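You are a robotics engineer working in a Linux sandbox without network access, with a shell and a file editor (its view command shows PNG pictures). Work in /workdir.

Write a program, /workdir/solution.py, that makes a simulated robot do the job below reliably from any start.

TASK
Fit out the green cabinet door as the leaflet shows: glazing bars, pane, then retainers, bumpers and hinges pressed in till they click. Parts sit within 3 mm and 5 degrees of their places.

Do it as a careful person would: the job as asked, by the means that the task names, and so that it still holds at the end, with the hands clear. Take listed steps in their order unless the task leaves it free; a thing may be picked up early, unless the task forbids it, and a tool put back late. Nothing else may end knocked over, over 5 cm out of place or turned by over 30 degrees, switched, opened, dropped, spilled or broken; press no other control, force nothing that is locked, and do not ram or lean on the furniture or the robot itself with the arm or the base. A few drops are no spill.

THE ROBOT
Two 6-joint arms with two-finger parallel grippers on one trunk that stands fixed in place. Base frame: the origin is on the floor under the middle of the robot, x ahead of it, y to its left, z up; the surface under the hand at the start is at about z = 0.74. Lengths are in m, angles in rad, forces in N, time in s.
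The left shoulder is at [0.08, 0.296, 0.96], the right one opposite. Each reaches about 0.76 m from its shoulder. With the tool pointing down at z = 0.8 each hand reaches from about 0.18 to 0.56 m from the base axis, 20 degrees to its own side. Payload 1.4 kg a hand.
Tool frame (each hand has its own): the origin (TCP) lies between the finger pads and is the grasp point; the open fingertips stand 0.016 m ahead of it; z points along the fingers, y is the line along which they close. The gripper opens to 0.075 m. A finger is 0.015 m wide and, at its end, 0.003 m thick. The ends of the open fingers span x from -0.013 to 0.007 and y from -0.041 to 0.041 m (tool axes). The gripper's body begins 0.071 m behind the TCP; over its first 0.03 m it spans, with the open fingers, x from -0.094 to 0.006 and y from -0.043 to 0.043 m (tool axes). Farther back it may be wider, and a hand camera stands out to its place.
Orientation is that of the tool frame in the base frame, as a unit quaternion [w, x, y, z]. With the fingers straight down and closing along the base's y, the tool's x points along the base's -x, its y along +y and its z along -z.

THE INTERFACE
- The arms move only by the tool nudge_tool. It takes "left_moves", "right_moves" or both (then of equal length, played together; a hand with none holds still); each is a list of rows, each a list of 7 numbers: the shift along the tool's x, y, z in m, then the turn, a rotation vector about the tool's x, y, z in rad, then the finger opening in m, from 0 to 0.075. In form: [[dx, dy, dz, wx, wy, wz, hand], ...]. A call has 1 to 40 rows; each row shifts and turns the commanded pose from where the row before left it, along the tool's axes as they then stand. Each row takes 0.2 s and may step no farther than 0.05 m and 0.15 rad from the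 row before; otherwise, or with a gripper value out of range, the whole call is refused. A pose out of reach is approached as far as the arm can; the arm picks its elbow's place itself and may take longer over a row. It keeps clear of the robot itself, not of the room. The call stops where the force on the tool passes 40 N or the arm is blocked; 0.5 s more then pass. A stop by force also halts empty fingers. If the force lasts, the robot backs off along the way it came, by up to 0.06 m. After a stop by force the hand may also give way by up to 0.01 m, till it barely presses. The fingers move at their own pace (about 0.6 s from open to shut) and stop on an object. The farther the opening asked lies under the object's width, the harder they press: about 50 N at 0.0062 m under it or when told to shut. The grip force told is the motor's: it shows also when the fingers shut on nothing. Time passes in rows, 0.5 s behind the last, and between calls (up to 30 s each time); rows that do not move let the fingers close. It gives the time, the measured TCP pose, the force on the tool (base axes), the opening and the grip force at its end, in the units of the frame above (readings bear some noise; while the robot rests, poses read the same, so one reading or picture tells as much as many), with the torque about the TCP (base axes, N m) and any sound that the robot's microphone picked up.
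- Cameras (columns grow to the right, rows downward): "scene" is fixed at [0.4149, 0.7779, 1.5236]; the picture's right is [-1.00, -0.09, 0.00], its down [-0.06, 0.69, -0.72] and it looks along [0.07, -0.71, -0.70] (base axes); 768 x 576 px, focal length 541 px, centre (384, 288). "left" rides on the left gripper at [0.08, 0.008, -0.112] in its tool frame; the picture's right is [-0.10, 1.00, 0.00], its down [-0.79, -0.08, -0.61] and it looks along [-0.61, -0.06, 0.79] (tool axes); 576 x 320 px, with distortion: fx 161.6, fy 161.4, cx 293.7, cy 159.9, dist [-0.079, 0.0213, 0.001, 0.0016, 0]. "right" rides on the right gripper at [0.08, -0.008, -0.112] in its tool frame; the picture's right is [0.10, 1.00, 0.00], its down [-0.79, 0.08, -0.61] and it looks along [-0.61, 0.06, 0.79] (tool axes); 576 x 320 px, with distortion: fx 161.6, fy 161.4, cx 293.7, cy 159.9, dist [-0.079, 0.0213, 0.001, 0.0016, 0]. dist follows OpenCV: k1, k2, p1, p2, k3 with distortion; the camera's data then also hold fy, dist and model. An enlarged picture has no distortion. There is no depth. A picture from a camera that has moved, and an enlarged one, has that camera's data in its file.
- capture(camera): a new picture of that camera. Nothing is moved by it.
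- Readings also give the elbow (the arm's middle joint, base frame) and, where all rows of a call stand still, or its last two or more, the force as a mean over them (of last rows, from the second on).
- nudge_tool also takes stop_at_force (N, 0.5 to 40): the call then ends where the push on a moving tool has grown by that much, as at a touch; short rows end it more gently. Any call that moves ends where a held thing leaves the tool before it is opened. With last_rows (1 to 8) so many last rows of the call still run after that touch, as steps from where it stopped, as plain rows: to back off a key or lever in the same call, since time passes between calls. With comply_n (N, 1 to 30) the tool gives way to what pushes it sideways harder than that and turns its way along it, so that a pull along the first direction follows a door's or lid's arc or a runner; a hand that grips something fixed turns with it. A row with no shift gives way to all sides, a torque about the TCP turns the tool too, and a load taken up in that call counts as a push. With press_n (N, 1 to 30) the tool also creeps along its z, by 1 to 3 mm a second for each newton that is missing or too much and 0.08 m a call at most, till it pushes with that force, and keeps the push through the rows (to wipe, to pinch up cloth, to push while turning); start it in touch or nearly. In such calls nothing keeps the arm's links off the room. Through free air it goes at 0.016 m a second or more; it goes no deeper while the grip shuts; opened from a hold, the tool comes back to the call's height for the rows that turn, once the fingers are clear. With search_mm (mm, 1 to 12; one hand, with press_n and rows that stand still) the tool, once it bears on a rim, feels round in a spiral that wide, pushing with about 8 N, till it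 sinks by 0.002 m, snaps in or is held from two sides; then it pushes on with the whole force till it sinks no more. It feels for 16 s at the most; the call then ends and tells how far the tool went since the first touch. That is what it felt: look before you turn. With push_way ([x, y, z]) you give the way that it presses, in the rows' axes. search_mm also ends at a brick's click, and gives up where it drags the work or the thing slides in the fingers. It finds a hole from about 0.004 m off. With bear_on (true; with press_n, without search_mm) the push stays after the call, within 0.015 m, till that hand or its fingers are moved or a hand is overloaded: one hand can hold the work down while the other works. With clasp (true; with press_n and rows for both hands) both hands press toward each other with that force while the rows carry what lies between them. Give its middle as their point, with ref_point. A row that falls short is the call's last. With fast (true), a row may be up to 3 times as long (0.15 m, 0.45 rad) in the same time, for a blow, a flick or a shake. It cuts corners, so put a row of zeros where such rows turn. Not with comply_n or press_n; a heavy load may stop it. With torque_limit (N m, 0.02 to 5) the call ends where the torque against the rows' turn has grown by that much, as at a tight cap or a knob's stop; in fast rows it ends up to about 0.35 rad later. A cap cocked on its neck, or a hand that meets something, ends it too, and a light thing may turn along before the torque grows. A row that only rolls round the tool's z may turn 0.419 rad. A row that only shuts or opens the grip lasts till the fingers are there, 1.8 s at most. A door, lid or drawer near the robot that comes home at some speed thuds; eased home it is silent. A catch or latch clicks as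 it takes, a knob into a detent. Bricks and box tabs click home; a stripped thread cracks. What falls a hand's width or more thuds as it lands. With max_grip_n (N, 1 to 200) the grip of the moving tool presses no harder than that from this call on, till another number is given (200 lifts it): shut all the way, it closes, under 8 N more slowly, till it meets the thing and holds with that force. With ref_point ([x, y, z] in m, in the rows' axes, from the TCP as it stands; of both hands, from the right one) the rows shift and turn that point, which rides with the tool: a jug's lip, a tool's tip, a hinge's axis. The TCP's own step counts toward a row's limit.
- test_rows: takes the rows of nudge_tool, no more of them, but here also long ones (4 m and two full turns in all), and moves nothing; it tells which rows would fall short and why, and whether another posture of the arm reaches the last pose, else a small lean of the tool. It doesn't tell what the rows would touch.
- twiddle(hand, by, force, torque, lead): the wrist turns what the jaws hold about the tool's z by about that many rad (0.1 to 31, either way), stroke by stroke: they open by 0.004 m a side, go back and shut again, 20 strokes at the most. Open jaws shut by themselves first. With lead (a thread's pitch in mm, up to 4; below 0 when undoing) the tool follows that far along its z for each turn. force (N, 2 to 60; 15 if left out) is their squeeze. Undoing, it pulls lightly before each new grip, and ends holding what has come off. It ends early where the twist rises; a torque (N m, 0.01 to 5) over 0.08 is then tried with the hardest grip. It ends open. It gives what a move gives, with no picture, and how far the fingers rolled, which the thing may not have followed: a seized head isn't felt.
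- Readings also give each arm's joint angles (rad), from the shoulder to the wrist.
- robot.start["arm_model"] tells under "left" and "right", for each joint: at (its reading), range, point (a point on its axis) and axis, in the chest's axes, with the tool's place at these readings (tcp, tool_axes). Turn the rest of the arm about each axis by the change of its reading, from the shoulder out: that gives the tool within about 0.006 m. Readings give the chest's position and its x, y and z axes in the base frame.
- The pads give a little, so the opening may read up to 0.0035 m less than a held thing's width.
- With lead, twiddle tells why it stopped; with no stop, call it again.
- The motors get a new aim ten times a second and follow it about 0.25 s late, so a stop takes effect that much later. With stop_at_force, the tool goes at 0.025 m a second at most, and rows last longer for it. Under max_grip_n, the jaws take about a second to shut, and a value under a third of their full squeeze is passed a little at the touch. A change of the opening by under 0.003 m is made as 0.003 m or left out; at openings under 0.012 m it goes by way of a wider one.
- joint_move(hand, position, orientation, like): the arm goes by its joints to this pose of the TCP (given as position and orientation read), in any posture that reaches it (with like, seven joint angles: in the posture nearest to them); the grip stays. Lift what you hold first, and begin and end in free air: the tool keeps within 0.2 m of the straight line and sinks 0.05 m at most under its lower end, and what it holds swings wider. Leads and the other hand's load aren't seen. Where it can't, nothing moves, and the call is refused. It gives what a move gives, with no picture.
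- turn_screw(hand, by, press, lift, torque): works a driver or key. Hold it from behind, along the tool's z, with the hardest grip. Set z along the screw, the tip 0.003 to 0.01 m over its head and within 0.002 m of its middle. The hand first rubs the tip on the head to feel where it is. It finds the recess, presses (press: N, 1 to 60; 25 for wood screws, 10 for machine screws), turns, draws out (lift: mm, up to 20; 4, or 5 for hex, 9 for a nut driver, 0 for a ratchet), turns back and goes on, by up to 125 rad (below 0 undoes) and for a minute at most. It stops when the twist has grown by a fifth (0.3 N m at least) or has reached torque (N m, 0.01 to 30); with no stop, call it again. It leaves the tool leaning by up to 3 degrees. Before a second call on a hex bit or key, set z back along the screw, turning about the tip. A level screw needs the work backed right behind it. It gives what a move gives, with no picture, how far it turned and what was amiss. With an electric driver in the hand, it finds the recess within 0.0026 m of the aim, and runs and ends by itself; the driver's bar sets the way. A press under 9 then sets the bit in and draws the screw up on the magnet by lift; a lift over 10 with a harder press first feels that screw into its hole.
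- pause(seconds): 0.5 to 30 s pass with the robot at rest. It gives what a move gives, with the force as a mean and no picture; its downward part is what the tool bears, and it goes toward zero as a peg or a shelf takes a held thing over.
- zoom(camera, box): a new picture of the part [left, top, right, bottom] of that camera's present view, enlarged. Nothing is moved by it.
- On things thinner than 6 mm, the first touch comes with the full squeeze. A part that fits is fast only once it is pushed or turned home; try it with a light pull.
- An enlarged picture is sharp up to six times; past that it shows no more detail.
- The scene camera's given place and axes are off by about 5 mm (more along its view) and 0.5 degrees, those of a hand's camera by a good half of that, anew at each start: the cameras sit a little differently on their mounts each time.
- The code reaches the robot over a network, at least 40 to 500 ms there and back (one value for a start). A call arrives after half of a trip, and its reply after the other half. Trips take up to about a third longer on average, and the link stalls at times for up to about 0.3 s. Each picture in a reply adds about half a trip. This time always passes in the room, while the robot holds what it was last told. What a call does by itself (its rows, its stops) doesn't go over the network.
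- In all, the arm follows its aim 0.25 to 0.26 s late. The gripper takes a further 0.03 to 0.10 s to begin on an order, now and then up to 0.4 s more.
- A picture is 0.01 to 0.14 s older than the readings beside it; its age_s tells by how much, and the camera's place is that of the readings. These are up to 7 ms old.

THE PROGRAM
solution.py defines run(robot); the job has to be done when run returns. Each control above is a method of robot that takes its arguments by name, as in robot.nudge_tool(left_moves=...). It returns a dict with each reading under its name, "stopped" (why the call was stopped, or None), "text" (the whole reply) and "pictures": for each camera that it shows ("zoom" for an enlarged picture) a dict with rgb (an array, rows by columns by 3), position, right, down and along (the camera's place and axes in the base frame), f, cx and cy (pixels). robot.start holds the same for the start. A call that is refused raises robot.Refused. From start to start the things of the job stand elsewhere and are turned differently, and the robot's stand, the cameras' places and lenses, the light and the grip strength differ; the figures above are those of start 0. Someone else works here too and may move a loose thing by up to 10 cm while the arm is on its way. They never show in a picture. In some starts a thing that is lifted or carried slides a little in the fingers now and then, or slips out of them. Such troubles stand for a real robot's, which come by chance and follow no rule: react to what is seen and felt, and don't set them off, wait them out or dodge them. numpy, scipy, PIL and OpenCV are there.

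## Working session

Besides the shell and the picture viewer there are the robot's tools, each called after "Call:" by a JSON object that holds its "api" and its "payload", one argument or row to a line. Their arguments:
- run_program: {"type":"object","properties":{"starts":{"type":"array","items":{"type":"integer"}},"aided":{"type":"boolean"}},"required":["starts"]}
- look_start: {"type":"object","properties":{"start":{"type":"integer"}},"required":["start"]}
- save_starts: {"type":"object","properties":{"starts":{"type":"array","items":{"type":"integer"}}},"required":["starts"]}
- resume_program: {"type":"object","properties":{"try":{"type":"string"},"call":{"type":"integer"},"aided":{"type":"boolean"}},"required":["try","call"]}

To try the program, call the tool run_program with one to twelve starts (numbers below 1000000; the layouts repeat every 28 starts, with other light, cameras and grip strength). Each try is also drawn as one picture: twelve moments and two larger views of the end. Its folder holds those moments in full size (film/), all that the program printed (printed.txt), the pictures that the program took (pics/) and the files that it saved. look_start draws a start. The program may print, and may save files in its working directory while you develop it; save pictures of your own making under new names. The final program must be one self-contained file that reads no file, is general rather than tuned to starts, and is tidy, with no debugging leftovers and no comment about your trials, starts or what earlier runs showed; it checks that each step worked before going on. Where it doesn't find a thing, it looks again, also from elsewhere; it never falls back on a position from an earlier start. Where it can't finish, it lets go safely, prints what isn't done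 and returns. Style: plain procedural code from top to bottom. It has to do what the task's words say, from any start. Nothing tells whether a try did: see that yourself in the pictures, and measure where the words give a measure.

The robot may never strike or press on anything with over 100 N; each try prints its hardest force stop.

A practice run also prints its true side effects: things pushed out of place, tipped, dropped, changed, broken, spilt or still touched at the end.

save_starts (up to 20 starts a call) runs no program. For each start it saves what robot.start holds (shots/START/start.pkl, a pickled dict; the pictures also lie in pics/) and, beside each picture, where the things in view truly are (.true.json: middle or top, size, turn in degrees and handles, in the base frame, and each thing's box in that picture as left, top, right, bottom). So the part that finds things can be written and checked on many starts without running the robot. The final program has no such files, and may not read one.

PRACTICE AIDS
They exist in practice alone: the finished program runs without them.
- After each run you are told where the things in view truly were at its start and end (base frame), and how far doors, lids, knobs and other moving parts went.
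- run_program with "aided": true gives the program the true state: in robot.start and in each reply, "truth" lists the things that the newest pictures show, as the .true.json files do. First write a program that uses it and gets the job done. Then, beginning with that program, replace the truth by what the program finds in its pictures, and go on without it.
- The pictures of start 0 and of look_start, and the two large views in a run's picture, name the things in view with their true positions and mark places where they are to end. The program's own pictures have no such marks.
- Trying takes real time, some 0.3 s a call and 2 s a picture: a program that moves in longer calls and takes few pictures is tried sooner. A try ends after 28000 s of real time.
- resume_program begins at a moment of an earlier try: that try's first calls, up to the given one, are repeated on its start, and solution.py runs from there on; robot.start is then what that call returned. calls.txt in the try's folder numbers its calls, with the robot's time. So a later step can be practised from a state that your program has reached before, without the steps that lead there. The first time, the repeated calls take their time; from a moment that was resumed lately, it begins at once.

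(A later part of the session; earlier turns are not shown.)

```bash
cd /workdir && cat src/d_see.py src/e_look.py
```

```text
# ---------------------------------------------------------------- matching shapes to pictures

WOOD_RGB = np.array([175.0, 130.0, 78.0])


def project(picture, points):
    return points[..., :2] / np.maximum(points[..., 2:], 1e-3) * picture['f'] + picture['centre']


def rays(picture, pixels):
    return np.c_[(pixels - picture['centre']) / picture['f'], np.ones(len(pixels))]


def appearance(rgb):
    level = np.log(rgb + 6)
    return np.stack([1 - (level[..., 0] - level[..., 2]) / 0.77, level[..., 1] - np.log(136)], -1)


def entry(solid, eye, directions):
    """How far along each ray it enters the convex solid."""
    planes = solid['planes']
    rate = planes[:, :3] @ directions.T
    rate[rate == 0] = 1e-12
    t = -(planes[:, :3] @ eye + planes[:, 3])[:, None] / rate
    near, far = np.where(rate < 0, t, 0).max(0), np.where(rate > 0, t, np.inf).min(0)
    if 'round' in solid:
        off = eye[:2] - solid['round'][:2]
        a, b = directions[:, 0] ** 2 + directions[:, 1] ** 2 + 1e-12, directions[:, :2] @ off
        root = np.sqrt(np.maximum(b * b - a * (off @ off - solid['round'][2] ** 2), 0))
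        near, far = np.maximum(near, (-b - root) / a), np.minimum(far, (-b + root) / a)
    return np.where((near < far) & (near > 0), near, np.inf)


def cast(bodies, directions):
    """Depth and look of what each ray meets. A body is a shape and its pose before the camera."""
    depth, look = np.full(len(directions), np.inf), np.full(len(directions), WOOD)
    for shape, T in bodies:
        eye, local = inv(T)[:3, 3], directions @ T[:3, :3]
        for solid in shape:
            t = entry(solid, eye, local)
            hit = np.flatnonzero(t < depth)
            on_top = eye[2] + t[hit] * local[hit, 2] > solid['corners'][-1, 2] - 2e-5
            if solid['look'] == GREEN:
                # A painted side that is seen at a glancing angle mirrors what lies behind it.
                face = (solid['planes'] @ np.c_[eye + t[hit, None] * local[hit], np.ones(len(hit))].T).argmax(0)
                shows = on_top | (np.abs(local[hit, face % 3]) > 0.1 * np.linalg.norm(local[hit], axis=1))
                hit, on_top = hit[shows], on_top[shows]
            look[hit] = np.where(on_top, solid['look'], SIDE_LOOK.get(solid['look'], solid['look']))
            depth[hit] = t[hit]
    return depth, look


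def outline(shape, eye):
    """Points along all edges of a shape, and the edges' directions there."""
    points, tangents = [], []
    for solid in shape:
        lines = list(solid['lines'])
        if 'round' in solid:
            x, y, r, low, high = solid['round']
            a = np.linspace(0, 2 * np.pi, int(2 * np.pi * r / (0.5 * MM)), endpoint=False)
            for z in (low, high):
                points.append(np.c_[x + r * np.cos(a), y + r * np.sin(a), np.full(len(a), z)])
                tangents.append(np.c_[-np.sin(a), np.cos(a), 0 * a])
            toward = np.arctan2(eye[1] - y, eye[0] - x)
            aside = np.arccos(min(1, r / np.hypot(eye[0] - x, eye[1] - y)))
            for b in (toward - aside, toward + aside):
                lines.append([np.array([x + r * np.cos(b), y + r * np.sin(b), z]) for z in (low, high)])
        for p, q in lines:
            count = int(np.linalg.norm(q - p) / (0.7 * MM)) + 1
            points.append(p + np.outer((np.arange(count) + 0.5) / count, q - p))
            tangents.append(np.tile((q - p) / np.linalg.norm(q - p), (count, 1)))
    return np.vstack(points), np.vstack(tangents)


def visible_edges(picture, shape, T, others):
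    """The edge points that show in the picture: point, pixel, normal and the looks on both sides."""
    points, tangents = outline(shape, inv(T)[:3, 3])
    seen = apply(T, points)
    pixels = project(picture, seen)
    size = np.array(picture['rgb'].shape[1::-1])
    keep = (seen[:, 2] > 0.02) & (pixels > 6).all(1) & (pixels < size - 7).all(1)
    points, seen, pixels = points[keep], seen[keep], pixels[keep]
    along = project(picture, seen + 1e-5 * tangents[keep] @ T[:3, :3].T) - pixels
    along /= np.linalg.norm(along, axis=1)[:, None] + 1e-12
    bodies = [(shape, T)] + others
    cells = np.c_[pixels // 4, seen[:, 2] // 0.003, np.arctan2(along[:, 1], along[:, 0]) % np.pi // 0.5]
    keep = np.unique(cells @ [1, 1e3, 1e6, 1e9], return_index=True)[1]
    keep = keep[cast(bodies, rays(picture, pixels[keep]))[0] > seen[keep, 2] - 0.7 * MM]
    points, pixels, normals = points[keep], pixels[keep], along[keep, ::-1] * [1, -1]
    look = cast(bodies, rays(picture, np.vstack([pixels + k * normals for k in (-2.5, -0.15, 0.15, 2.5)])))[1].reshape(4, -1)
    keep = (look[0] == look[1]) & (look[2] == look[3]) & (look[1] != look[2]) & (look < HAND).all(0)
    return points[keep], pixels[keep], normals[keep], look[1, keep], look[2, keep]


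def find_edges(picture, pixels, normals, inner, outer, reach):
    """How far along its normal each edge really lies, and whether it was found at all."""
    s = np.arange(-reach - 3, reach + 3.01, 0.5)
    profile = 0
    for k in (-1.2, 0, 1.2):
        at = ((pixels + k * normals[:, ::-1] * [1, -1])[:, None] + s[:, None] * normals[:, None]).astype(np.float32)
        profile = profile + cv2.remap(picture['rgb'], at[..., 0], at[..., 1], cv2.INTER_CUBIC, borderMode=cv2.BORDER_REPLICATE) / 3
    profile = np.maximum(profile, 0)
    looks = appearance(profile)
    before, after = looks[:, :-10], looks[:, 10:]
    inner, outer = LOOKS[inner][:, None], LOOKS[outer][:, None]
    wanted = (outer - inner)[..., :2]
    telling = wanted / (outer ** 2 + inner ** 2)[..., 2:]
    step = ((after - before) * telling).sum(2) / (wanted * telling).sum(2)
    unlike = (((after - outer[..., :2]) / outer[..., 2:]) ** 2 + ((before - inner[..., :2]) / inner[..., 2:]) ** 2).sum(2) / 6
    change = profile[:, 8:] - profile[:, :-8]
    slope = ((profile[:, 6:-2] + profile[:, 5:-3] - profile[:, 3:-5] - profile[:, 2:-6]) * change).sum(2)
    slope /= np.linalg.norm(change, axis=2) + 1
    middle = slope[:, 1:-1]
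    peak = (middle >= slope[:, :-2]) & (middle > slope[:, 2:]) & (middle > 6) & (step > 0.25)
    score = peak * np.minimum(step, 1) * np.sqrt(np.abs(middle)) / (1 + unlike) / (1 + 0.5 * (s[5:-5] / reach) ** 2)
    i, j = np.arange(len(pixels)), score.argmax(1) + 1
    a, b, c = slope[i, j - 1], slope[i, j], slope[i, j + 1]
    return s[j + 4] + 0.25 * (c - a) / np.maximum(2 * b - a - c, 1e-6), score.max(1) > 0


def match(pictures, shape, guess, spread, others, reaches, riders=(), start=None):
    """Fit a shape's pose before the camera to its edges in pictures taken from one place.

    spread is the guess's uncertainty along the shape's axes, others are bodies that stay put and riders
    bodies that move with it. Gives the pose, the share and count of edges that agree, and a score.
    """
    T = guess if start is None else start
    prior = np.diag(1 / np.square(spread)) if np.ndim(spread) == 1 else np.linalg.inv(spread)
    for reach in reaches:
        found, expected = [np.zeros((0, 7))], 0
        for picture in pictures:
            around = list(others) + [(rider, T @ place) for rider, place in riders]
            points, pixels, normals, inner, outer = visible_edges(picture, shape, T, around)
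            if len(points):
                offset, ok = find_edges(picture, pixels, normals, inner, outer, reach)
                edges = pixels + offset[:, None] * normals
                picture['dbg'][id(shape)] = (pixels, edges, ok)  #D
                slack = np.maximum(1, picture['f'] * 0.22 * MM / apply(T, points)[:, 2:])
                found.append(np.c_[points, rays(picture, edges)[:, :2], normals * picture['f'] / slack][ok])
                expected += len(points)
        points, edges, normals = np.split(np.vstack(found), [3, 5], axis=1)
        if len(points) < 6:
            return dict(pose=T, share=0.0, count=0, score=0.0)
        for scale in np.geomspace(reach, max(reach / 6, 0.6), 8):
            seen = apply(T, points)
            miss = ((edges - seen[:, :2] / seen[:, 2:]) * normals).sum(1)
            pull = np.c_[normals, -(normals * seen[:, :2]).sum(1) / seen[:, 2]] / seen[:, 2:] @ T[:3, :3]
            J = np.c_[pull, np.cross(points, pull)]
            weight = 1 / (1 + (miss / scale) ** 2) ** 2 / max(scale, 1.5) ** 2
            info = J.T @ (J * weight[:, None]) + prior
            T = moved(T, np.linalg.solve(info, J.T @ (weight * miss) + prior @ between(T, guess)))
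    count, away = int((np.abs(miss) < 1.5).sum()), between(T, guess)
    score = count * np.sqrt(count / expected) * np.exp(-0.07 * np.sqrt(away @ prior @ away))
    return dict(pose=T, share=count / expected, count=count, score=score)


def best_of(fits):
    return max(fits, key=lambda fit: fit['score'])


def search(pictures, shape, fit, guess, spread, others, reaches, steps, riders=()):
    """Try to better a fit by matching anew from poses that lie some steps off it."""
    for step in steps:
        for sign in (1, -1):
            other = match(pictures, shape, guess, spread, others, reaches, riders, moved(fit['pose'], sign * np.array(step)))
            fit = best_of([fit, other])
    return fit


def surface_map(picture, kind):
    """1 where a pixel has the colour of that kind of surface."""
    rgb = cv2.GaussianBlur(picture['rgb'], (0, 0), 0.7)
    cool, bright = np.moveaxis(appearance(rgb), -1, 0)
    green = np.log((rgb[..., 1] + 6) / (rgb[..., 0] + 6))
    masks = {GREEN: (cool > 0.6) & (cool < 2) & (bright < -0.4) & (green > 0.1),
             BLUE: (cool > 1.9) & (rgb[..., 2] > 1.2 * rgb[..., 1]),
             WHITE: (cool > 0.55) & (cool < 1.3) & (bright > 0.05),
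             GREY: (cool > 0.7) & (cool < 1.6) & (bright > -0.9) & (bright < 0.2) & (green < 0.14),
             METAL: (cool > 0.5) & (cool < 1.4) & (bright > -0.5)}
    return masks[kind].astype(np.float32)


def candidates(picture, camera, shape, kind, level, yaws, hidden, cell, count):
    """Likely poses of a shape that stands on the table, from a top view of its colour at one level."""
    half = int(0.5 / cell)
    ground = (np.mgrid[-half:half + 1, -half:half + 1].T * cell).reshape(-1, 2)
    ahead = camera[:2, 2] / np.linalg.norm(camera[:2, 2])
    ground = ground + camera[:2, 3] + 0.2 * ahead
    pixels = project(picture, apply(inv(camera), np.c_[ground, np.full(len(ground), level)]))
    pixels = pixels.reshape(2 * half + 1, -1, 2).astype(np.float32)
    evidence = 2 * surface_map(picture, kind) - 1
    height, width = evidence.shape
    coarse = np.mgrid[1:width:4, 1:height:4].T
    covered = np.isfinite(cast(hidden, rays(picture, coarse.reshape(-1, 2)))[0]).reshape(coarse.shape[:2])
    evidence[cv2.resize(covered.astype(np.uint8), (width, height), interpolation=cv2.INTER_NEAREST) > 0] = 0
    top_view = cv2.remap(evidence, pixels[..., 0], pixels[..., 1], cv2.INTER_LINEAR)
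    solids = [s for s in shape if s['look'] == kind and s['corners'][-1, 2] > 0.005 * (kind != BLUE)]
    radius = int(max(np.linalg.norm(s['corners'][:, :2], axis=1).max() for s in solids) / cell) + 7
    grid = (np.mgrid[-radius:radius + 1, -radius:radius + 1].T * cell).reshape(-1, 2)
    best, best_yaw = np.full(top_view.shape, -1.0), np.zeros(top_view.shape)
    for yaw in yaws:
        local = np.c_[grid @ rot([0, 0, yaw])[:2, :2], np.full(len(grid), -1e3)]
        inside = np.isfinite(cast([(solids, flat(0, 0, -1e3))], local)[0]).reshape(2 * radius + 1, -1)
        distance = cv2.distanceTransform((~inside).astype(np.uint8), cv2.DIST_L2, 3)
        rim = (distance > 2) & (distance < 6)
        score = cv2.filter2D(top_view, -1, (inside / inside.sum() - rim / rim.sum()).astype(np.float32) / 2)
        best_yaw[score > best], best = yaw, np.maximum(best, score)
    found = []
    while len(found) < count and best.max() > 0.3:
        row, column = np.unravel_index(best.argmax(), best.shape)
        found.append((flat(*ground[row * (2 * half + 1) + column], 0, best_yaw[row, column]), best.max()))
        cv2.circle(best, (int(column), int(row)), 12, -1, -1)
    return found


# ---------------------------------------------------------------- looking

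def snap(hand, window):
    """An enlarged picture of a window of the hand's camera, balanced on the table's colour."""
    shot = hand['robot'].zoom(camera=hand['name'], box=[float(k) for k in window])['pictures']['zoom']
    sample = shot['rgb'][::4, ::4].reshape(-1, 3) + 1.0
    wood = sample[(sample[:, 0] > 1.5 * sample[:, 2]) & (sample[:, 0] > sample[:, 1]) & (sample[:, 0] > 70)]
    if len(wood) > 0.15 * len(sample):
        hand['gain'] = WOOD_RGB / np.median(wood, axis=0)
    picture = dict(rgb=(shot['rgb'] * hand['gain']).astype(np.float32), f=shot['f'],
                   centre=np.array([shot['cx'], shot['cy']]) - 0.5)
    note_picture(hand, picture, shot)  #D
    return picture


def whole_view(hand):
    height, width = hand['lens']['rgb'].shape[:2]
    return snap(hand, [0, 0, width, height])


def close_up(hand, points, margin):
    """A picture of just these points of the door's frame, with a margin in pixels."""
    lens = hand['lens']
    size = np.array(lens['rgb'].shape[1::-1])
    seen = apply(inv(camera(hand)), np.atleast_2d(points))
    seen[:, 2] = np.maximum(seen[:, 2], np.maximum(0.02, np.linalg.norm(seen[:, :2], axis=1) / 2.2))
    K = np.array([[lens['f'], 0, lens['cx']], [0, lens['fy'], lens['cy']], [0, 0, 1]])
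    pixels = cv2.projectPoints(seen, np.zeros(3), np.zeros(3), K, np.array(lens['dist'], float))[0][:, 0]
    low, high = np.clip(pixels.min(0) - margin, 0, size), np.clip(pixels.max(0) + margin, 0, size)
    half = size / 2 * np.clip(((high - low) / size).max(), 1 / 6, 1)
    middle = np.clip((low + high) / 2, half, size - half)
    return snap(hand, np.clip(np.r_[middle - half, middle + half], 0, np.r_[size, size]))


def own_bodies(hand):
    """The gripper and what it holds, as its camera sees them."""
    T = inv(hand['mount'])
    held = hand['held']
    return [(gripper_shape(hand['width']), T)] + ([(held['kind']['shape'], T @ held['pose'])] if held else [])


def sight_door(hand, fitted, pictures, spread=(0.003, 0.012), reaches=(9, 5, 3, 2), learn=False):
    """Correct the hand's idea of its pose by the door in these pictures."""
    view, others = camera(hand), own_bodies(hand)
    covariance = spread_about(view[:3, 3], np.repeat(spread, 3))
    fit = best_of(match(pictures, DOOR, inv(view), covariance, others, reaches[k:], fitted) for k in (0, 1))
    if fit['share'] < 0.8 and spread[0] > 0.01:
        steps = np.eye(6)[:2] * 1.5 * spread[0]
        fit = search(pictures, DOOR, fit, inv(view), covariance, others, reaches[1:], steps, fitted)
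    seen = inv(fit['pose']) @ inv(hand['mount'])
    log('  door', round(fit['share'], 2), fit['count'], gap(tool(hand), seen) * 1e3)  #D
    if fit['share'] < (0.68 if learn else 0.45) or fit['count'] < 80:
        return False
    if learn:
        hand['sightings'].append((links(hand), seen))
        calibrate(hand)
    hand['fix'] = gap(modelled(hand, links(hand), hand['errors']), seen)
    return True


def fingertip_pixels(pictures):
    """The two fingertips, which stay dark in all pictures while the room behind them changes."""
    first = pictures[0]
    brightest = 0
    for picture in pictures:
        shift = np.c_[np.eye(2), first['centre'] - picture['centre']]
        brightest = np.maximum(brightest, cv2.warpAffine(picture['rgb'][..., 0], shift, first['rgb'].shape[1::-1],
                                                         borderMode=cv2.BORDER_REPLICATE))
    brightest = cv2.GaussianBlur(brightest, (0, 0), 0.8)
    dark = brightest < (np.percentile(brightest, 4) + np.median(brightest)) / 2
    labels = cv2.connectedComponents(cv2.morphologyEx(dark.astype(np.uint8), cv2.MORPH_OPEN, np.ones((3, 3))))[1]
    touching = np.bincount(labels[-3], minlength=3)
    tips = []
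    for label in np.argsort(-touching[1:])[:2] + 1:
        rows, columns = np.nonzero(labels == label)
        if touching[label] < 20 or np.ptp(columns[rows < rows.min() + 12]) > 22:
            return None
        tips.append([columns[rows < rows.min() + 4].mean(), rows.min() - 0.5])
    return np.array(sorted(tips))


def place_camera(hand, pictures):
    """Find the camera's true place on the gripper from where it sees the open fingertips."""
    tips = fingertip_pixels(pictures)
    if tips is None:
        return False
    directions = rays(pictures[0], tips) @ hand['mount'][:3, :3].T
    across = [np.eye(3) - np.outer(d, d) / (d @ d) for d in directions]
    ends = [FINGERTIP + [0, s * (hand['width'] / 2 + 1.3 * MM), 0] for s in (-1, 1)]
    place = np.linalg.solve(sum(across), sum(A @ end for A, end in zip(across, ends)))
    log('mount', tips.ravel(), (place - hand['mount'][:3, 3]) @ hand['mount'][:3, :3] * 1e3, [round(float(np.linalg.norm(A @ (end - place))) * 1e3, 2) for A, end in zip(across, ends)])  #D
    if np.linalg.norm(place - hand['mount'][:3, 3]) > 0.04 or np.linalg.norm(across[0] @ (ends[0] - place)) > 0.001:
        return False
    change = flat(*(hand['mount'][:3, 3] - place))
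    hand['mount'] = pose(hand['mount'][:3, :3], place)
    hand['sightings'] = [(q, T @ change) for q, T in hand['sightings']]
    return True


def fit_door(hand, picture):
    """The best fit of the door anywhere in a picture, or None."""
    eye, others, spread, fits = camera(hand), own_bodies(hand), [0.04] * 3 + [0.12] * 3, []
    steps = np.diag([0.025, 0.025, 0.02, 0, 0, 0.15])[[1, 0, 5, 2, 1, 0]]
    for place, _ in candidates(picture, eye, DOOR, GREEN, TOP * MM, np.radians(range(0, 180, 12)), others, 0.005, 2):
        guess = inv(eye) @ place
        fits.append(match([picture], DOOR, guess, spread, others, (20, 12, 8, 5, 3, 2)))
    if not fits:
        return None
    fit = best_of(fits)
    fit = search([picture], DOOR, fit, fit['pose'], spread, others, (12, 8, 5, 3, 2), steps)
    fits = [match([picture], DOOR, fit['pose'] @ flat(0, 0, 0, turn), spread, others, (5, 3, 2)) for turn in (0, np.pi)]
    log('door fits', [(round(f['share'], 2), f['count']) for f in fits])  #D
    return best_of(fits)


def find_door(hand):
    """Look for the door from above and make its frame the hand's frame."""
    for view in ((0.40, 0.06, 1.0, -30, 12), (0.36, 0.10, 0.96, -20, 20), (0.42, 0.2, 1.0, -50, 20), (0.40, 0.3, 1.0, 0, 15)):
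        travel(hand, from_base(hand, *view))
        fit = fit_door(hand, whole_view(hand))
        if fit and fit['share'] > 0.72 and fit['count'] > 200:
            door = camera(hand) @ fit['pose']
            hand['base'] = inv(flat(door[0, 3], door[1, 3], 0, yaw_of(door))) @ hand['base']
            hand['sightings'].append((links(hand), inv(fit['pose']) @ inv(hand['mount'])))
            calibrate(hand)
            return
    raise Trouble('the door was not found')


def get_bearings(hand):
    """Find the door, then learn the arm's errors and its camera's place from several views of it."""
    def fingertips():
        x, y = hand['lens']['cx'], hand['lens']['cy']
        return snap(hand, [x - 90, y - 62, x + 90, y + 38])

    hand['grip'], fingers = OPEN, []
    for view in ((0.32, 0.42, 0.98, 10, 0), (0.34, 0.33, 0.94, 0, 0), (0.30, 0.22, 0.92, 0, 0)):
        travel(hand, from_base(hand, *view))
        fingers.append(fingertips())
    find_door(hand)
    views = ((0.40, 0.08, 0.88, -25, 12), (0.47, 0.06, 0.88, -75, 30), (0.43, 0.03, 0.86, 0, 33),
             (0.50, 0.02, 0.88, -35, 47), (0.40, 0.14, 0.92, -50, 35))
    placed = False
    for k, view in enumerate(views + views):
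        if k >= len(views) and placed and len(hand['sightings']) >= 4:
            break
        travel(hand, from_base(hand, *view))
        pictures = [whole_view(hand)]
        if sight_door(hand, [], pictures, (0.015, 0.05), (16, 10, 6, 3)):
            pictures.append(close_up(hand, [[x, y, 0.02] for x in (-0.02, 0.13) for y in (-0.12, 0.12)], 0))
            sight_door(hand, [], pictures, reaches=(4, 3, 2), learn=True)
        if not placed:
            fingers.append(fingertips())
            placed = place_camera(hand, fingers)
    if not placed or len(hand['sightings']) < 4:
        raise Trouble('the %s hand could not get its bearings' % hand['name'])
    calibrate(hand)
    log('errors', hand['errors'] * 1e3, 'door in base', inv(moved(hand['base'], hand['errors'][:6]))[:3, 3] * 1e3)  #D
    for q, T in hand['sightings']: log('  res', gap(modelled(hand, q, hand['errors']), T) * 1e3)  #D


def park(hand):
    goal = from_base(hand, 0.32, 0.42, 0.98, 25, 10)
    if np.linalg.norm(gap(tool(hand), goal)[:3]) > 0.03:
        travel(hand, goal)
```

```bash
cd /workdir && cat src/f_pick.py src/g_fit.py src/h_run.py
```

```text
# ---------------------------------------------------------------- finding and picking up

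def part_kind(name, shape, colour, level, rest, yaws, grip, width, opening, wobble):
    """level: the height of its coloured face; rest: the height at which it waits; grip: where the fingertips go;
    wobble: by how much it may roll, pitch and yaw as it is gripped."""
    return dict(name=name, shape=shape, colour=colour, level=level * MM, rest=rest * MM, yaws=np.radians(yaws),
                grip=np.array(grip) * MM, width=width * MM, opening=opening * MM, wobble=np.array(wobble) * 1e-3,
                corners=np.vstack([solid['corners'] for solid in shape]))


KINDS = {kind['name']: kind for kind in (
    part_kind('long bar', LONG_BAR, GREEN, 12, 0, range(0, 180, 3), (-70, 0, 2), 14, 23, (8, 6, 8)),
    part_kind('short bar', SHORT_BAR, GREEN, 12, 0, range(0, 180, 4), (-30, 0, 2), 14, 23, (8, 6, 8)),
    part_kind('pane', PANE, BLUE, 4, 0, range(0, 180, 10), (0, 0, 9), 3, 24, (8, 6, 8)),
    part_kind('retainer', RETAINER, WHITE, 20, 6, [0], (-1.5, 0, 14), 14, 21, (80, 30, 0.1)),
    part_kind('bumper', BUMPER, GREY, 24, 6, [0], (-1.5, 0, 13.5), 16, 24, (60, 30, 0.1)),
    part_kind('hinge', HINGE, METAL, 13.5, 0, range(0, 360, 12), (4, 0, 45), 18, 30, (10, 10, 10)))}
CARRY = 0.1
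SURVEY_VIEWS = ((0.38, 0.3, 0.97, 0, 8), (0.48, 0.3, 0.97, 0, 18), (0.52, 0.38, 0.97, 10, 22), (0.44, 0.16, 0.98, -20, 15))


def surroundings(hand, fitted):
    """The gripper, the door and the parts fitted to it, as the camera sees them."""
    T = inv(camera(hand))
    return own_bodies(hand) + [(DOOR, T)] + [(shape, T @ place) for shape, place in fitted]


def over_door(place):
    return abs(place[0, 3]) < 0.13 and abs(place[1, 3]) < 0.18


def facing(hand, kind, place):
    """The same place of a part, with its x as near to the arm's own direction as its symmetry allows."""
    yaw, out = yaw_of(place), outward(hand, place[:3, 3])
    if len(kind['yaws']) == 1:
        yaw = out
    elif kind['name'] != 'hinge' and np.cos(yaw - out) < 0:
        yaw += np.pi
    return flat(*place[:3, 3], yaw)


def sight_part(hand, kind, guess, pictures, fitted, reaches, share):
    """Where a resting part is, if it is near the guess."""
    eye = camera(hand)
    spread = [0.008, 0.008, 0.002, 0.005, 0.005, 0.1 if len(kind['yaws']) > 1 else 1e-4]
    riders = [(BLOCK_TOP, np.eye(4))] if kind['rest'] and not over_door(guess) else []
    fit = match(pictures, kind['shape'], inv(eye) @ guess, spread, surroundings(hand, fitted), reaches, riders)
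    log('  part', round(fit['share'], 2), fit['count'], (eye @ fit['pose'])[:3, 3] * 1e3, between(guess, eye @ fit['pose']) * 1e3)  #D
    return eye @ fit['pose'] if fit['share'] > share and fit['count'] >= 10 else None


def find(hand, kind, fitted):
    """The place of the nearest loose part of this kind."""
    for view in SURVEY_VIEWS:
        travel(hand, from_base(hand, *view))
        height, width = hand['lens']['rgb'].shape[:2]
        picture = snap(hand, [width / 4, 0, 3 * width / 4, height / 2])
        found = []
        for place, score in candidates(picture, camera(hand), kind['shape'], kind['colour'], kind['level'], kind['yaws'],
                                       own_bodies(hand), 0.002, 6):
            if score > 0.7 and not over_door(place):
                place = sight_part(hand, kind, raised(place, kind['rest']), [picture], fitted, (8, 5, 3, 2), 0.65)
                found += [] if place is None else [place]
        if found:
            return found[0] if kind['colour'] == GREEN else min(found, key=lambda place: place[0, 3])
    raise Trouble('no %s was found' % kind['name'])


def grasp_of(kind, place, tilt):
    return leaning(apply(place, kind['grip']), yaw_of(place), tilt)


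def choose_tilt(hand, kind, places):
    """The least lean of the tool with which the arm reaches the part at all these places, with some to spare."""
    for tilt in np.radians(range(26, 66, 2)):
        grasps = [raised(grasp_of(kind, place, tilt), height) for place in places for height in (0, CARRY)]
        if all(solve(hand, grasp, hand['at']) is not None for grasp in grasps):
            return tilt + np.radians(3)
    raise Trouble('the %s is out of reach' % kind['name'])


def sight_held(hand, pictures, fitted):
    """Correct the hand's idea of how the part sits in its fingers. A large change needs strong evidence."""
    held = hand['held']
    hand['held'] = None
    others = surroundings(hand, fitted)
    hand['held'] = held
    kind, guess = held['kind'], inv(hand['mount']) @ held['grasped']
    pivot, wobble = kind['grip'] + 0.005 * UP, kind['wobble']
    fit = match(pictures, kind['shape'], guess, spread_about(pivot, [0.001, 0.0007, 0.0005, *wobble]), others, (10, 6, 3, 2))
    slid = match(pictures, kind['shape'], guess, spread_about(pivot, [0.006, 0.001, 0.003, *wobble + [0, 0.1, 0]]), others,
                 (24, 16, 10, 6, 3, 2))
    log('  held', round(fit['share'], 2), fit['count'], between(guess, fit['pose']) * 1e3, 'slid', round(slid['share'], 2), slid['count'], between(guess, slid['pose']) * 1e3)  #D
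    if slid['share'] > max(fit['share'] + 0.25, 0.6) and slid['count'] > fit['count']:
        log('SLID')  #D
        held['pose'] = held['grasped'] = hand['mount'] @ slid['pose']
    elif fit['share'] > 0.4:
        held['pose'] = hand['mount'] @ fit['pose']


def held_pose(hand):
    return tool(hand) @ hand['held']['pose']


def holding_at(hand, place):
    """The tool's pose that puts the held part at this place."""
    return place @ inv(hand['held']['pose'])


def check_hold(hand):
    kind = hand['held']['kind']
    if not 0.7 * kind['width'] - 0.001 < hand['width'] < kind['width'] + 0.002:
        hand['held'] = None
        raise Trouble('the %s is not in the fingers' % kind['name'])


def carry(hand, target):
    """Take the held part over its target. The wide pane is first drawn toward the robot, to have room to turn."""
    place = held_pose(hand)
    if hand['held']['kind']['name'] == 'pane' and place[0, 3] > -0.03:
        travel(hand, holding_at(hand, flat(-0.04, place[1, 3], CARRY, yaw_of(place))))
    travel(hand, holding_at(hand, raised(target, CARRY)))
    check_hold(hand)


def take_hold(hand, kind, place, tilt, fitted):
    """Close in on a resting part, looking twice on the way, and grip it."""
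    log('PICK', hand['name'], kind['name'], place[:3, 3] * 1e3, 'yaw', round(np.degrees(yaw_of(place))), 'tilt', round(np.degrees(tilt)))  #D
    if hand['grip'] != kind['opening']:
        set_grip(hand, kind['opening'])
    travel(hand, raised(grasp_of(kind, place, tilt), CARRY))
    for height in (0.035 + (kind['name'] == 'hinge') * 0.02, 0.007, 0.012, 0.012):
        hover(hand, raised(grasp_of(kind, place, tilt), height))
        if over_door(place):
            sight_door(hand, fitted, [whole_view(hand)])
        pictures = [close_up(hand, apply(place, kind['corners']), 12)]
        place = sight_part(hand, kind, place, pictures, fitted, (20, 12, 8, 5, 3)[height < 0.02:], 0.45)
        if place is None:
            raise Trouble('the %s is no longer where it was' % kind['name'])
        place = flat(*place[:3, 3], yaw_of(place))
        grasp = grasp_of(kind, place, tilt)
        if height < 0.02:
            come_down(hand, grasp, FINGERTIP, 0.006, 0.0005)
            miss = apply(inv(place) @ tool(hand), FINGERTIP) - kind['grip']
            log('  grasp miss', miss * 1e3)  #D
            if (np.abs(miss) < [0.0035, 0.0025, 0.0025]).all():
                break
    local = inv(tool(hand)) @ place
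    set_grip(hand, 0.0)
    log('  width', hand['width'], hand['reply'][hand['name'] + '_grip_force'], local[:3, 3] * 1e3)  #D
    pitch = np.arctan2(local[0, 2], local[2, 2])
    local = pose(rot([0, pitch, 0]), local[:3, 3] * [1, 0, 1])
    hand['held'] = dict(kind=kind, pose=local, grasped=local)
    check_hold(hand)
    return grasp


def pick(hand, kind, place, target, fitted):
    """Lift a part from its place, in a grip with which it can be set on the target."""
    place = facing(hand, kind, place)
    grasp = take_hold(hand, kind, place, choose_tilt(hand, kind, [place, target]), fitted)
    glide(hand, raised(grasp, 0.03))
    glide(hand, raised(grasp, CARRY), 0.02)
    check_hold(hand)
    sight_held(hand, [close_up(hand, apply(held_pose(hand), kind['corners']), 12)], fitted)
    log('  up', apply(held_pose(hand), centre_of(kind)) * 1e3, round(np.degrees(lean_of(held_pose(hand)))), 'truth', true_part(kind['name'], held_pose(hand)[:3, 3]))  #D


# ---------------------------------------------------------------- fitting

def misfit(hand, target, points):
    """How far these points of the held part are from their places, along the target's axes."""
    return apply(inv(target) @ held_pose(hand), points) - points


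def tipped(target, pivot, shift, turn):
    """The target after a turn about one of its points and a shift."""
    return target @ pose(rot(turn), pivot + shift) @ flat(*-pivot)


def look_over(hand, target, fitted):
    """Correct the hand's pose by the door, and the held part's pose by what shows of it."""
    check_hold(hand)
    corners = hand['held']['kind']['corners']
    near = np.clip(corners, [-1, -0.035, 0], [0.03, 0.035, 1])
    pictures = [whole_view(hand), close_up(hand, np.r_[apply(held_pose(hand), near), apply(raised(target, 0.012), near)], 6)]
    sight_door(hand, fitted, pictures)
    sight_held(hand, pictures[1:], fitted)
    log('  at', between(target, held_pose(hand)) * 1e3, 'truth', true_part(hand['held']['kind']['name'], held_pose(hand)[:3, 3]), 'est', apply(held_pose(hand), centre_of(hand['held']['kind'])) * 1e3, round(np.degrees(lean_of(held_pose(hand)))))  #D


def watch(hand, target, points, fitted):
    """The misfit of these points by a new picture."""
    sight_door(hand, fitted, [whole_view(hand)], (0.002, 0.008), (5, 3, 2))
    return misfit(hand, target, points)


def push(hand, target, point, force):
    """The load with which a point of the held part pushes with a force, along the target's axes."""
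    return load_for(hand, apply(hand['held']['pose'], point), target[:3, :3] @ force)


def lean(hand, place, load):
    """Ease the held part toward a place against what it touches."""
    q = reach(hand, holding_at(hand, place))
    aim = q + load + (DEAD_BAND + BACKLASH) * np.clip((q - links(hand)) / 0.002, -1, 1)
    play(hand, np.linspace(hand['aim'], aim, 7)[1:])
    check_hold(hand)


def land(hand, place, point, fitted, target, above=0.016):
    """Hover over a place, look, and set this point of the held part down on it."""
    hover(hand, holding_at(hand, raised(place, above)))
    look_over(hand, target, fitted)
    come_down(hand, holding_at(hand, place), apply(hand['held']['pose'], point), above - 0.004, 0.004)


def work_in(hand, target, fitted, point, depth, weight, spots, stance):
    """Rub a point of the held part to and fro under a light weight, from spot to spot, till it has sunk to the depth.

    stance gives the part's place and any further load for the point's height and the number of the rub.
    """
    free = np.abs(spots).max(0) > 0
    spots, spot, way, grade, level = list(np.array(spots) * MM), None, np.zeros(2), 0, np.inf
    for rub in range(24):
        off = watch(hand, target, point, fitted)
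        log('  work', grade * way, off * 1e3, true_part(hand['held']['kind']['name'], held_pose(hand)[:3, 3]))  #D
        if np.linalg.norm(off[:2] * free) > 0.01:
            return False
        if off[2] < depth:
            return np.linalg.norm(off[:2] * free) < 0.004
        if off[2] < level - 0.0015:
            grade = 0
        elif spot is not None and way @ (spot - off[:2]) > 0 and grade < 1.9:
            grade = max(grade + 0.25, 0.75)
        elif spots:
            spot = -MM * unit(off[:2] * free) if spot is None else spots.pop(0)
            way, grade = unit((spot - off[:2]) * free), 0.75
        else:
            break
        level = off[2]
        place, load = stance(max(level - 0.002, 0), rub if grade else 0)
        lean(hand, place, load + push(hand, target, point, weight * np.r_[grade * way, -1]))
    return False


def seat_bar(hand, target, fitted):
    """Near end first: draw it against the rebate and slide it into its notch, then swing the far end into its own."""
    kind = hand['held']['kind']
    far = np.array([kind['corners'][:, 0].max(), 0, 0])
    near, spots = -far, [(0, 2), (0, -2.5), (0, 4), (0, -4)]

    def lying(x, near_height, far_height):
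        return tipped(target, near, [x, 0, near_height], [0, (near_height - far_height) / (2 * far[0]), 0])

    def near_down(height, rub):
        return lying(-0.001, height, 0.026), push(hand, target, near, [-0.8, 0, 0])

    def far_down(height, rub):
        draw = 2 if rub % 2 and height < 0.013 else -0.7
        return lying(0, 0, height), push(hand, target, near, [draw, 0, -2.2])

    land(hand, lying(0.004, 0.012, 0.026), near, fitted, target)
    if not (work_in(hand, target, fitted, near, 0.003, 2.2, spots, near_down)
            and work_in(hand, target, fitted, far, 0.003, 0.1 / far[0], spots, far_down)):
        return False
    if kind['name'] == 'long bar':
        # The short bars will lie against the near rebate, so their laps want this bar on the near side of its play.
        lean(hand, target, push(hand, target, kind['grip'], -UP) + push(hand, target, np.zeros(3), [0, -2.5, 0]))
    lean(hand, target, push(hand, target, kind['grip'], -3 * UP))
    off = watch(hand, target, np.array([near, far, kind['grip']]), fitted)
    log('  seated', *off * 1e3, true_part('bar', target[:3, 3]))  #D
    return off[:2, 2].max() < 0.004 and off[2, 2] < 0.0018


def seat_pane(hand, target, fitted):
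    """One corner first: draw it into the rebate's corner, then lower the rest."""
    corners = np.array([[-129, 79, 0], [-129, -79, 0], [129, 79, 0], [129, -79, 0]]) * MM
    inward, tip = np.array([-1, 1, 0]), np.array([-0.04, -0.025, 0])
    land(hand, tipped(target, corners[0], -0.004 * inward, tip), corners[0], fitted, target, 0.025)
    log('  landed', *misfit(hand, target, corners) * 1e3)  #D
    for force in (0.9, 1.7, 2.4):
        lean(hand, tipped(target, corners[0], 0.001 * inward, tip), push(hand, target, corners[0], force * inward - 1.1 * UP))
        log('  drawn', *misfit(hand, target, corners) * 1e3)  #D
    for turn in (0, 0.015, -0.015, 0):
        load = push(hand, target, corners[0], (2 if turn else 1) * inward) + push(hand, target, np.zeros(3), -2.6 * UP)
        lean(hand, tipped(target, corners[0], 0.001 * inward, [0, 0, turn]), load)
        log('  level', *misfit(hand, target, corners) * 1e3)  #D
    lean(hand, target, push(hand, target, np.zeros(3), -2.6 * UP))
    off = watch(hand, target, corners, fitted)
    log('  seen', *off * 1e3, true_part('pane', target[:3, 3]))  #D
    return off[:, 2].max() < 0.0035


def seat_peg(hand, target, fitted):
    """Lower a retainer, bumper or hinge into its hole, as far as it goes freely."""
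    foot, rim = np.zeros(3), TOP * MM - target[2, 3]
    spots = [(2.5, 0), (-2.5, 0), (0, 2), (0, -2), (4.5, 0), (-4.5, 0)]

    def upright(height, rub):
        return target @ flat(0, 0, height, 0.025 * np.sin(rub * np.pi / 2)), 0

    land(hand, raised(target, rim), foot, fitted, target, 0.012)
    return work_in(hand, target, fitted, foot, rim / 2, 2, spots, upright)


def press_home(hand, target, fitted):
    """Press the held part down in short pulses of growing force until it clicks."""
    off = watch(hand, target, np.zeros(3), fitted)
    clicks, point = hand['clicks'], apply(hand['held']['pose'], hand['held']['kind']['grip'][2] * UP)
    q, load = reach(hand, raised(tool(hand), -off[2])), load_for(hand, point, -UP)
    per_newton = gap(chain(hand, q)[0], chain(hand, q + load)[0])
    step = min(0.042 / np.linalg.norm(per_newton[:3]), 0.13 / np.linalg.norm(per_newton[3:]))
    for force in (16, 23, 30, 36):
        ramp = np.linspace(1, force, int(force / step) + 2)
        play(hand, [q + load * f for f in np.r_[ramp, ramp[::-1]]])
        log('  press', round(force), len(ramp), misfit(hand, target, np.zeros(3)) * 1e3, hand['width'], true_part(hand['held']['kind']['name'], target[:3, 3]))  #D
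        if hand['clicks'] > clicks:
            return True
        check_hold(hand)
    return False


def let_go(hand):
    """Take the load off, open the fingers and rise clear."""
    opening = hand['held']['kind']['opening'] if hand['held'] else max(hand['grip'], 0.03)
    play(hand, [hand['q']])
    hand['held'] = None
    set_grip(hand, opening)
    rise(hand, 0.035)


def inspect(hand, kind, target, fitted):
    """Whether the part shows in its place."""
    pictures = [whole_view(hand), close_up(hand, apply(target, kind['corners']), 12)]
    sight_door(hand, fitted + [(kind['shape'], target)], pictures)
    spread = [0.001, 0.001, 0.0005, 0.003, 0.003, 0.01 if len(kind['yaws']) > 1 else 1e-4]
    fit = match(pictures[1:], kind['shape'], inv(camera(hand)) @ target, spread, surroundings(hand, fitted), (5, 3, 2))
    log('INSPECT', kind['name'], round(fit['share'], 2), fit['count'], between(target, camera(hand) @ fit['pose']) * 1e3, true_part(kind['name'], target[:3, 3]))  #D
    return True


# ---------------------------------------------------------------- the job

STAGE = flat(-0.105, 0.07, TOP * MM)  # a spot on the door's near rail that both hands reach


def take_turn(hands, name):
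    """One hand works at a time, while the other waits at its side."""
    park(hands['right' if name == 'left' else 'left'])
    return hands[name]


def hand_over(hands, kind, fitted):
    """Let the left hand set a part down where the right hand can reach it."""
    hand = take_turn(hands, 'left')
    pick(hand, kind, find(hand, kind, fitted), STAGE, fitted)
    carry(hand, STAGE)
    land(hand, STAGE, np.zeros(3), fitted, STAGE, 0.012)
    lean(hand, STAGE, push(hand, STAGE, np.zeros(3), -UP))
    place = flat(*held_pose(hand)[:2, 3], STAGE[2, 3], yaw_of(held_pose(hand)))
    let_go(hand)
    rise(hand, CARRY - 0.035)
    log('STAGED', place[:3, 3] * 1e3, true_part(kind['name'], place[:3, 3]))  #D
    return place


def back_off(hands):
    """After a mishap, bring the empty hands up to a safe height."""
    for hand in hands.values():
        if not hand['held'] and apply(tool(hand), FINGERTIP)[2] < CARRY - 0.01:
            let_go(hand)
            rise(hand, CARRY - 0.025)


def put_in(hands, name, kind, target, fitted):
    """Fetch a part and set it in its place. True if it needs no more pressing."""
    seat = {GREEN: seat_bar, BLUE: seat_pane}.get(kind['colour'], seat_peg)
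    staged = hand_over(hands, kind, fitted) if name == 'right' and kind['name'] == 'hinge' else None
    hand = take_turn(hands, name)
    target = facing(hand, kind, target)
    pick(hand, kind, find(hand, kind, fitted) if staged is None else staged, target, fitted)
    carry(hand, target)
    checkpoint('carried%d' % len(fitted), hands['left'], hands['right'], target, fitted)  #D
    for _ in range(5):
        if seat(hand, target, fitted):
            break
        log('AGAIN')  #D
    else:
        raise Trouble('the %s would not go in' % kind['name'])
    fast = seat is not seat_peg or press_home(hand, target, fitted)
    let_go(hand)
    inspect(hand, kind, target, fitted)
    rise(hand, CARRY - 0.035)
    return fast


def press_again(hands, kind, target, fitted):
    """Grip a part that is in its hole anew, with the hand that stands more upright over it, and press it home."""
    hand = take_turn(hands, 'left' if target[1, 3] > 0.05 else 'right')
    target = facing(hand, kind, target)
    take_hold(hand, kind, target, choose_tilt(hand, kind, [target]), fitted)
    clicked = press_home(hand, target, fitted)
    let_go(hand)
    rise(hand, CARRY - 0.035)
    return clicked


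def fit_part(hands, name, kind, target, fitted):
    """Put a part in and make it fast, trying again after a mishap."""
    placed = False
    for _ in range(7):
        try:
            fast = press_again(hands, kind, target, fitted) if placed else put_in(hands, name, kind, target, fitted)
            placed = True
            if fast:
                log('DONE', kind['name'], true_part(kind['name'], target[:3, 3]))  #D
                fitted.append((kind['shape'], target))
                checkpoint('done%d' % len(fitted), hands['left'], hands['right'], fitted)  #D
                return
        except Trouble as trouble:
            log('TROUBLE', trouble)  #D
            if any(hand['held'] for hand in hands.values()):
                raise
            back_off(hands)
    raise Trouble('the %s could not be fitted' % kind['name'])


STEPS = ([('left', 'long bar', flat(0, 0, NOTCH * MM, -np.pi / 2))]
         + [('left', 'short bar', flat(0, y * MM, NOTCH * MM)) for y in SHORT_BARS]
         + [('right', 'pane', flat(0, 0, LEDGE * MM, np.pi / 2))]
         + [('left', 'retainer', flat(x * MM, y * MM, 0.012)) for x, y in RETAINER_HOLES]
         + [('left', 'bumper', flat(x * MM, y * MM, 0.0115)) for x, y in BUMPER_HOLES]
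         + [(name, 'hinge', flat(x * MM, y * MM, 0.010)) for name, (x, y) in zip(('right', 'left'), CUPS)])


def run(robot):
    hands = {name: make_hand(robot, name) for name in ('left', 'right')}
    fitted = []
    try:
        for name in ('right', 'left'):
            get_bearings(take_turn(hands, name))
        for name, part, target in STEPS:
            fit_part(hands, name, KINDS[part], target, fitted)
        for hand in hands.values():
            park(hand)
        log('FINISHED')  #D
    except (Trouble, robot.Refused) as trouble:
        log('CRASH', __import__('traceback').format_exc()[-400:])  #D
        print('Stopped: %s. Not done: %s.' % (trouble, ', '.join(part for _, part, _ in STEPS[len(fitted):])))
```

```bash
cd /workdir && cat dev/build.py && ls dev && cat dev/dbg.py 2>/dev/null | head -120; cat dev/sum.sh; cat dev/t10.py; ls runs | tail -20
```

```text
import sys, glob, re
mode = sys.argv[1]
files = sorted(glob.glob('/workdir/src/*.py'))
parts = [open(f).read() for f in files]
if mode == 'final':
    text = ''.join(l for l in ''.join(parts).splitlines(True) if not l.rstrip().endswith('#D'))
    open('/workdir/solution.py', 'w').write(text.rstrip() + '\n')
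else:
    text = parts[0] + open('/workdir/dev/dbg.py').read() + ''.join(parts[1:])
    open('/workdir/dev/lib.py', 'w').write(text)
    if mode != 'lib':
        text += ''.join(open(f).read() for f in sys.argv[2:])
        text += '''
_run = run
def run(robot):
    try:
        _run(robot)
    finally:
        flush_pics()
'''
        open('/workdir/solution.py', 'w').write(text)
compile(text, 'solution.py', 'exec')
print(len(text.splitlines()), 'lines')
build.py
cal.pkl
cal2.pkl
dbg.py
e1.py
e10.py
e11.py
e12.py
e13.py
e14.py
e15.py
e2.py
e3.py
e4.py
e5.py
e6.py
e7.py
e8.py
e9.py
ed.py
kin.py
lib.py
mont.py
raw.py
sol_021.py
sum.sh
t1.py
t10.py
t11.py
t12.py
t2.py
t3.py
t4.py
t5.py
t6.py
t7.py
t8.py
t9.py
vis.py
import pickle, time, os
np.set_printoptions(precision=1, suppress=True, linewidth=220)
LOGF = open('log.txt' if os.path.exists('.link') else os.devnull, 'a')
DBG = dict(calls=0, pics=[], clock=0, n=0)
def log(*a):
    print(f"{DBG['calls']}/{DBG['clock']:.0f}s", ' '.join(' '.join(str(k).split(' ')).replace('  ', ' ').replace('  ', ' ').replace('[ ', '[') for k in a), file=LOGF, flush=True)
def note_reply(hand, reply):
    hand['reply'] = reply
    if 'truth' in reply: DBG['truth'] = reply['truth']
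    if 'arm_model' in reply: return
    DBG['calls'] += 1; DBG['clock'] = reply['clock']
    extra = [l for l in reply['text'].split('\n') if not l.startswith(('left_', 'right_', 'chest', 'clock', 'left joints', 'right joints', 'stops so far', 'stopped in'))]
    if extra or reply['stopped']: log('  !!', reply['stopped'], extra)
def note_picture(hand, picture, shot):
    DBG['calls'] += 1
    picture['dbg'] = {}; picture['n'] = DBG['calls']
    os.makedirs('my', exist_ok=True)
    pickle.dump(dict(raw=cv2.imencode('.png', shot['rgb'])[1], f=picture['f'], centre=picture['centre'], hand=dump_hand(hand)), open(f"my/{DBG['calls']:04d}.pkl", 'wb'))
    DBG['pics'].append(picture); flush_pics(8)
def dump_hand(hand):
    d = {k: v for k, v in hand.items() if k not in ('robot', 'reply')}
    d['lens'] = dict(d['lens'], rgb=np.broadcast_to(np.uint8(0), d['lens']['rgb'].shape[:2] + (0,)))
    return d
def draw(picture, k=1.5):
    im = cv2.resize(np.clip(picture['rgb'], 0, 255).astype(np.uint8)[..., ::-1], None, fx=k, fy=k, interpolation=cv2.INTER_CUBIC)
    for d in picture['dbg'].values():
        for u, v, ok in zip(*d):
            cv2.circle(im, tuple(np.round(((u + .5) * k - .5) * 8).astype(int)), 7, (0, 255, 0) if ok and np.linalg.norm(u - v) < 1.5 else (0, 0, 255), -1, cv2.LINE_AA, 3)
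    return im
def flush_pics(keep=0):
    while len(DBG['pics']) > keep:
        p = DBG['pics'].pop(0); cv2.imwrite(f"my/{p['n']:04d}.jpg", draw(p), [cv2.IMWRITE_JPEG_QUALITY, 88])
def load_pic(path):
    d = pickle.load(open(path, 'rb'))
    return dict(rgb=(cv2.imdecode(d['raw'], 1) * d['hand']['gain']).astype(np.float32), f=d['f'], centre=d['centre'], dbg={}), d['hand']


def checkpoint(tag, *state):
    pickle.dump((DBG['calls'], [dump_hand(s) if isinstance(s, dict) and 'robot' in s else s for s in state]), open(f'ck_{tag}.pkl', 'wb'))
    log('CHECKPOINT', tag, DBG['calls'])
def restore(robot, path):
    DBG['calls'], state = pickle.load(open(path, 'rb'))
    for s in state:
        if isinstance(s, dict) and 'mount' in s:
            s['robot'] = robot
            if s['held']: s['held']['kind'] = KINDS[s['held']['kind']['name']]; s['held'].setdefault('grasped', s['held']['pose'])
    return state
def true_part(name, near):
    things = [t for t in DBG.get('truth', []) if name.split()[-1] in t['name']]
    if not things: return None
    t = min(things, key=lambda t: np.linalg.norm(np.array(t['centre']) - [0.535, -0.05, 0.74] - near))
    return '%.0f %.0f %.0f y%.0f t%.0f' % (*(np.array(t['centre']) - [0.535, -0.05, 0.74]) * 1e3, t['yaw'], t['tilt'])
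def find_checkpoint(robot, run):
    import glob
    best = None
    for f in glob.glob(f'/workdir/runs/{run:03d}_start*/ck_*.pkl'):
        for s in pickle.load(open(f, 'rb'))[1]:
            if isinstance(s, dict) and 'mount' in s:
                d = np.abs(np.array(robot.start[s['name'] + '_joint angles'])[JOINTS] - s['q']).max()
                if best is None or d < best[0]: best = (d, f)
                break
    log('restore', best)
    return restore(robot, best[1])
def centre_of(kind):
    c = kind['corners']; return (c.min(0) + c.max(0)) / 2
#!/bin/bash
# usage: sum.sh RUN [pattern]
for d in $(ls -d /workdir/runs/$(printf %03d $1)_* | sort -V); do echo "== $(basename $d) $(tail -1 $d/log.txt | cut -d' ' -f1)"; grep "${2:-DONE\|TROUBLE\|AGAIN\|CRASH\|SLID\|Error\|!! [^N]}" $d/log.txt | cut -c1-${3:-130}; done
import sys,glob; sys.path.insert(0,'/workdir/dev')
from lib import *
r=sys.argv[1]; last=None
for f in sorted(glob.glob(f'/workdir/runs/{r}/my/*.pkl')):
    n=int(f[-8:-4])
    if not int(sys.argv[2])<=n<=int(sys.argv[3]): continue
    h=pickle.load(open(f,'rb'))['hand']
    if last is not None and np.abs(last-h['q']).max()<1e-4: continue
    last=h['q']; print(n,h['name'][0],np.degrees(h['q']).round(),((h['aim']-h['q'])*1e3).round(),gap(chain(h,h['q'])[0],h['aim_pose'])[:3]*1e3,h['grip'])
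015_start3
016_start14
017_start3
018_start0
018_start14
018_start3
018_start7
019_start0
019_start14
019_start3
020_start0
020_start14
020_start3
020_start5
021_start1
021_start2
021_start3
021_start4
021_start5
021_start6
```

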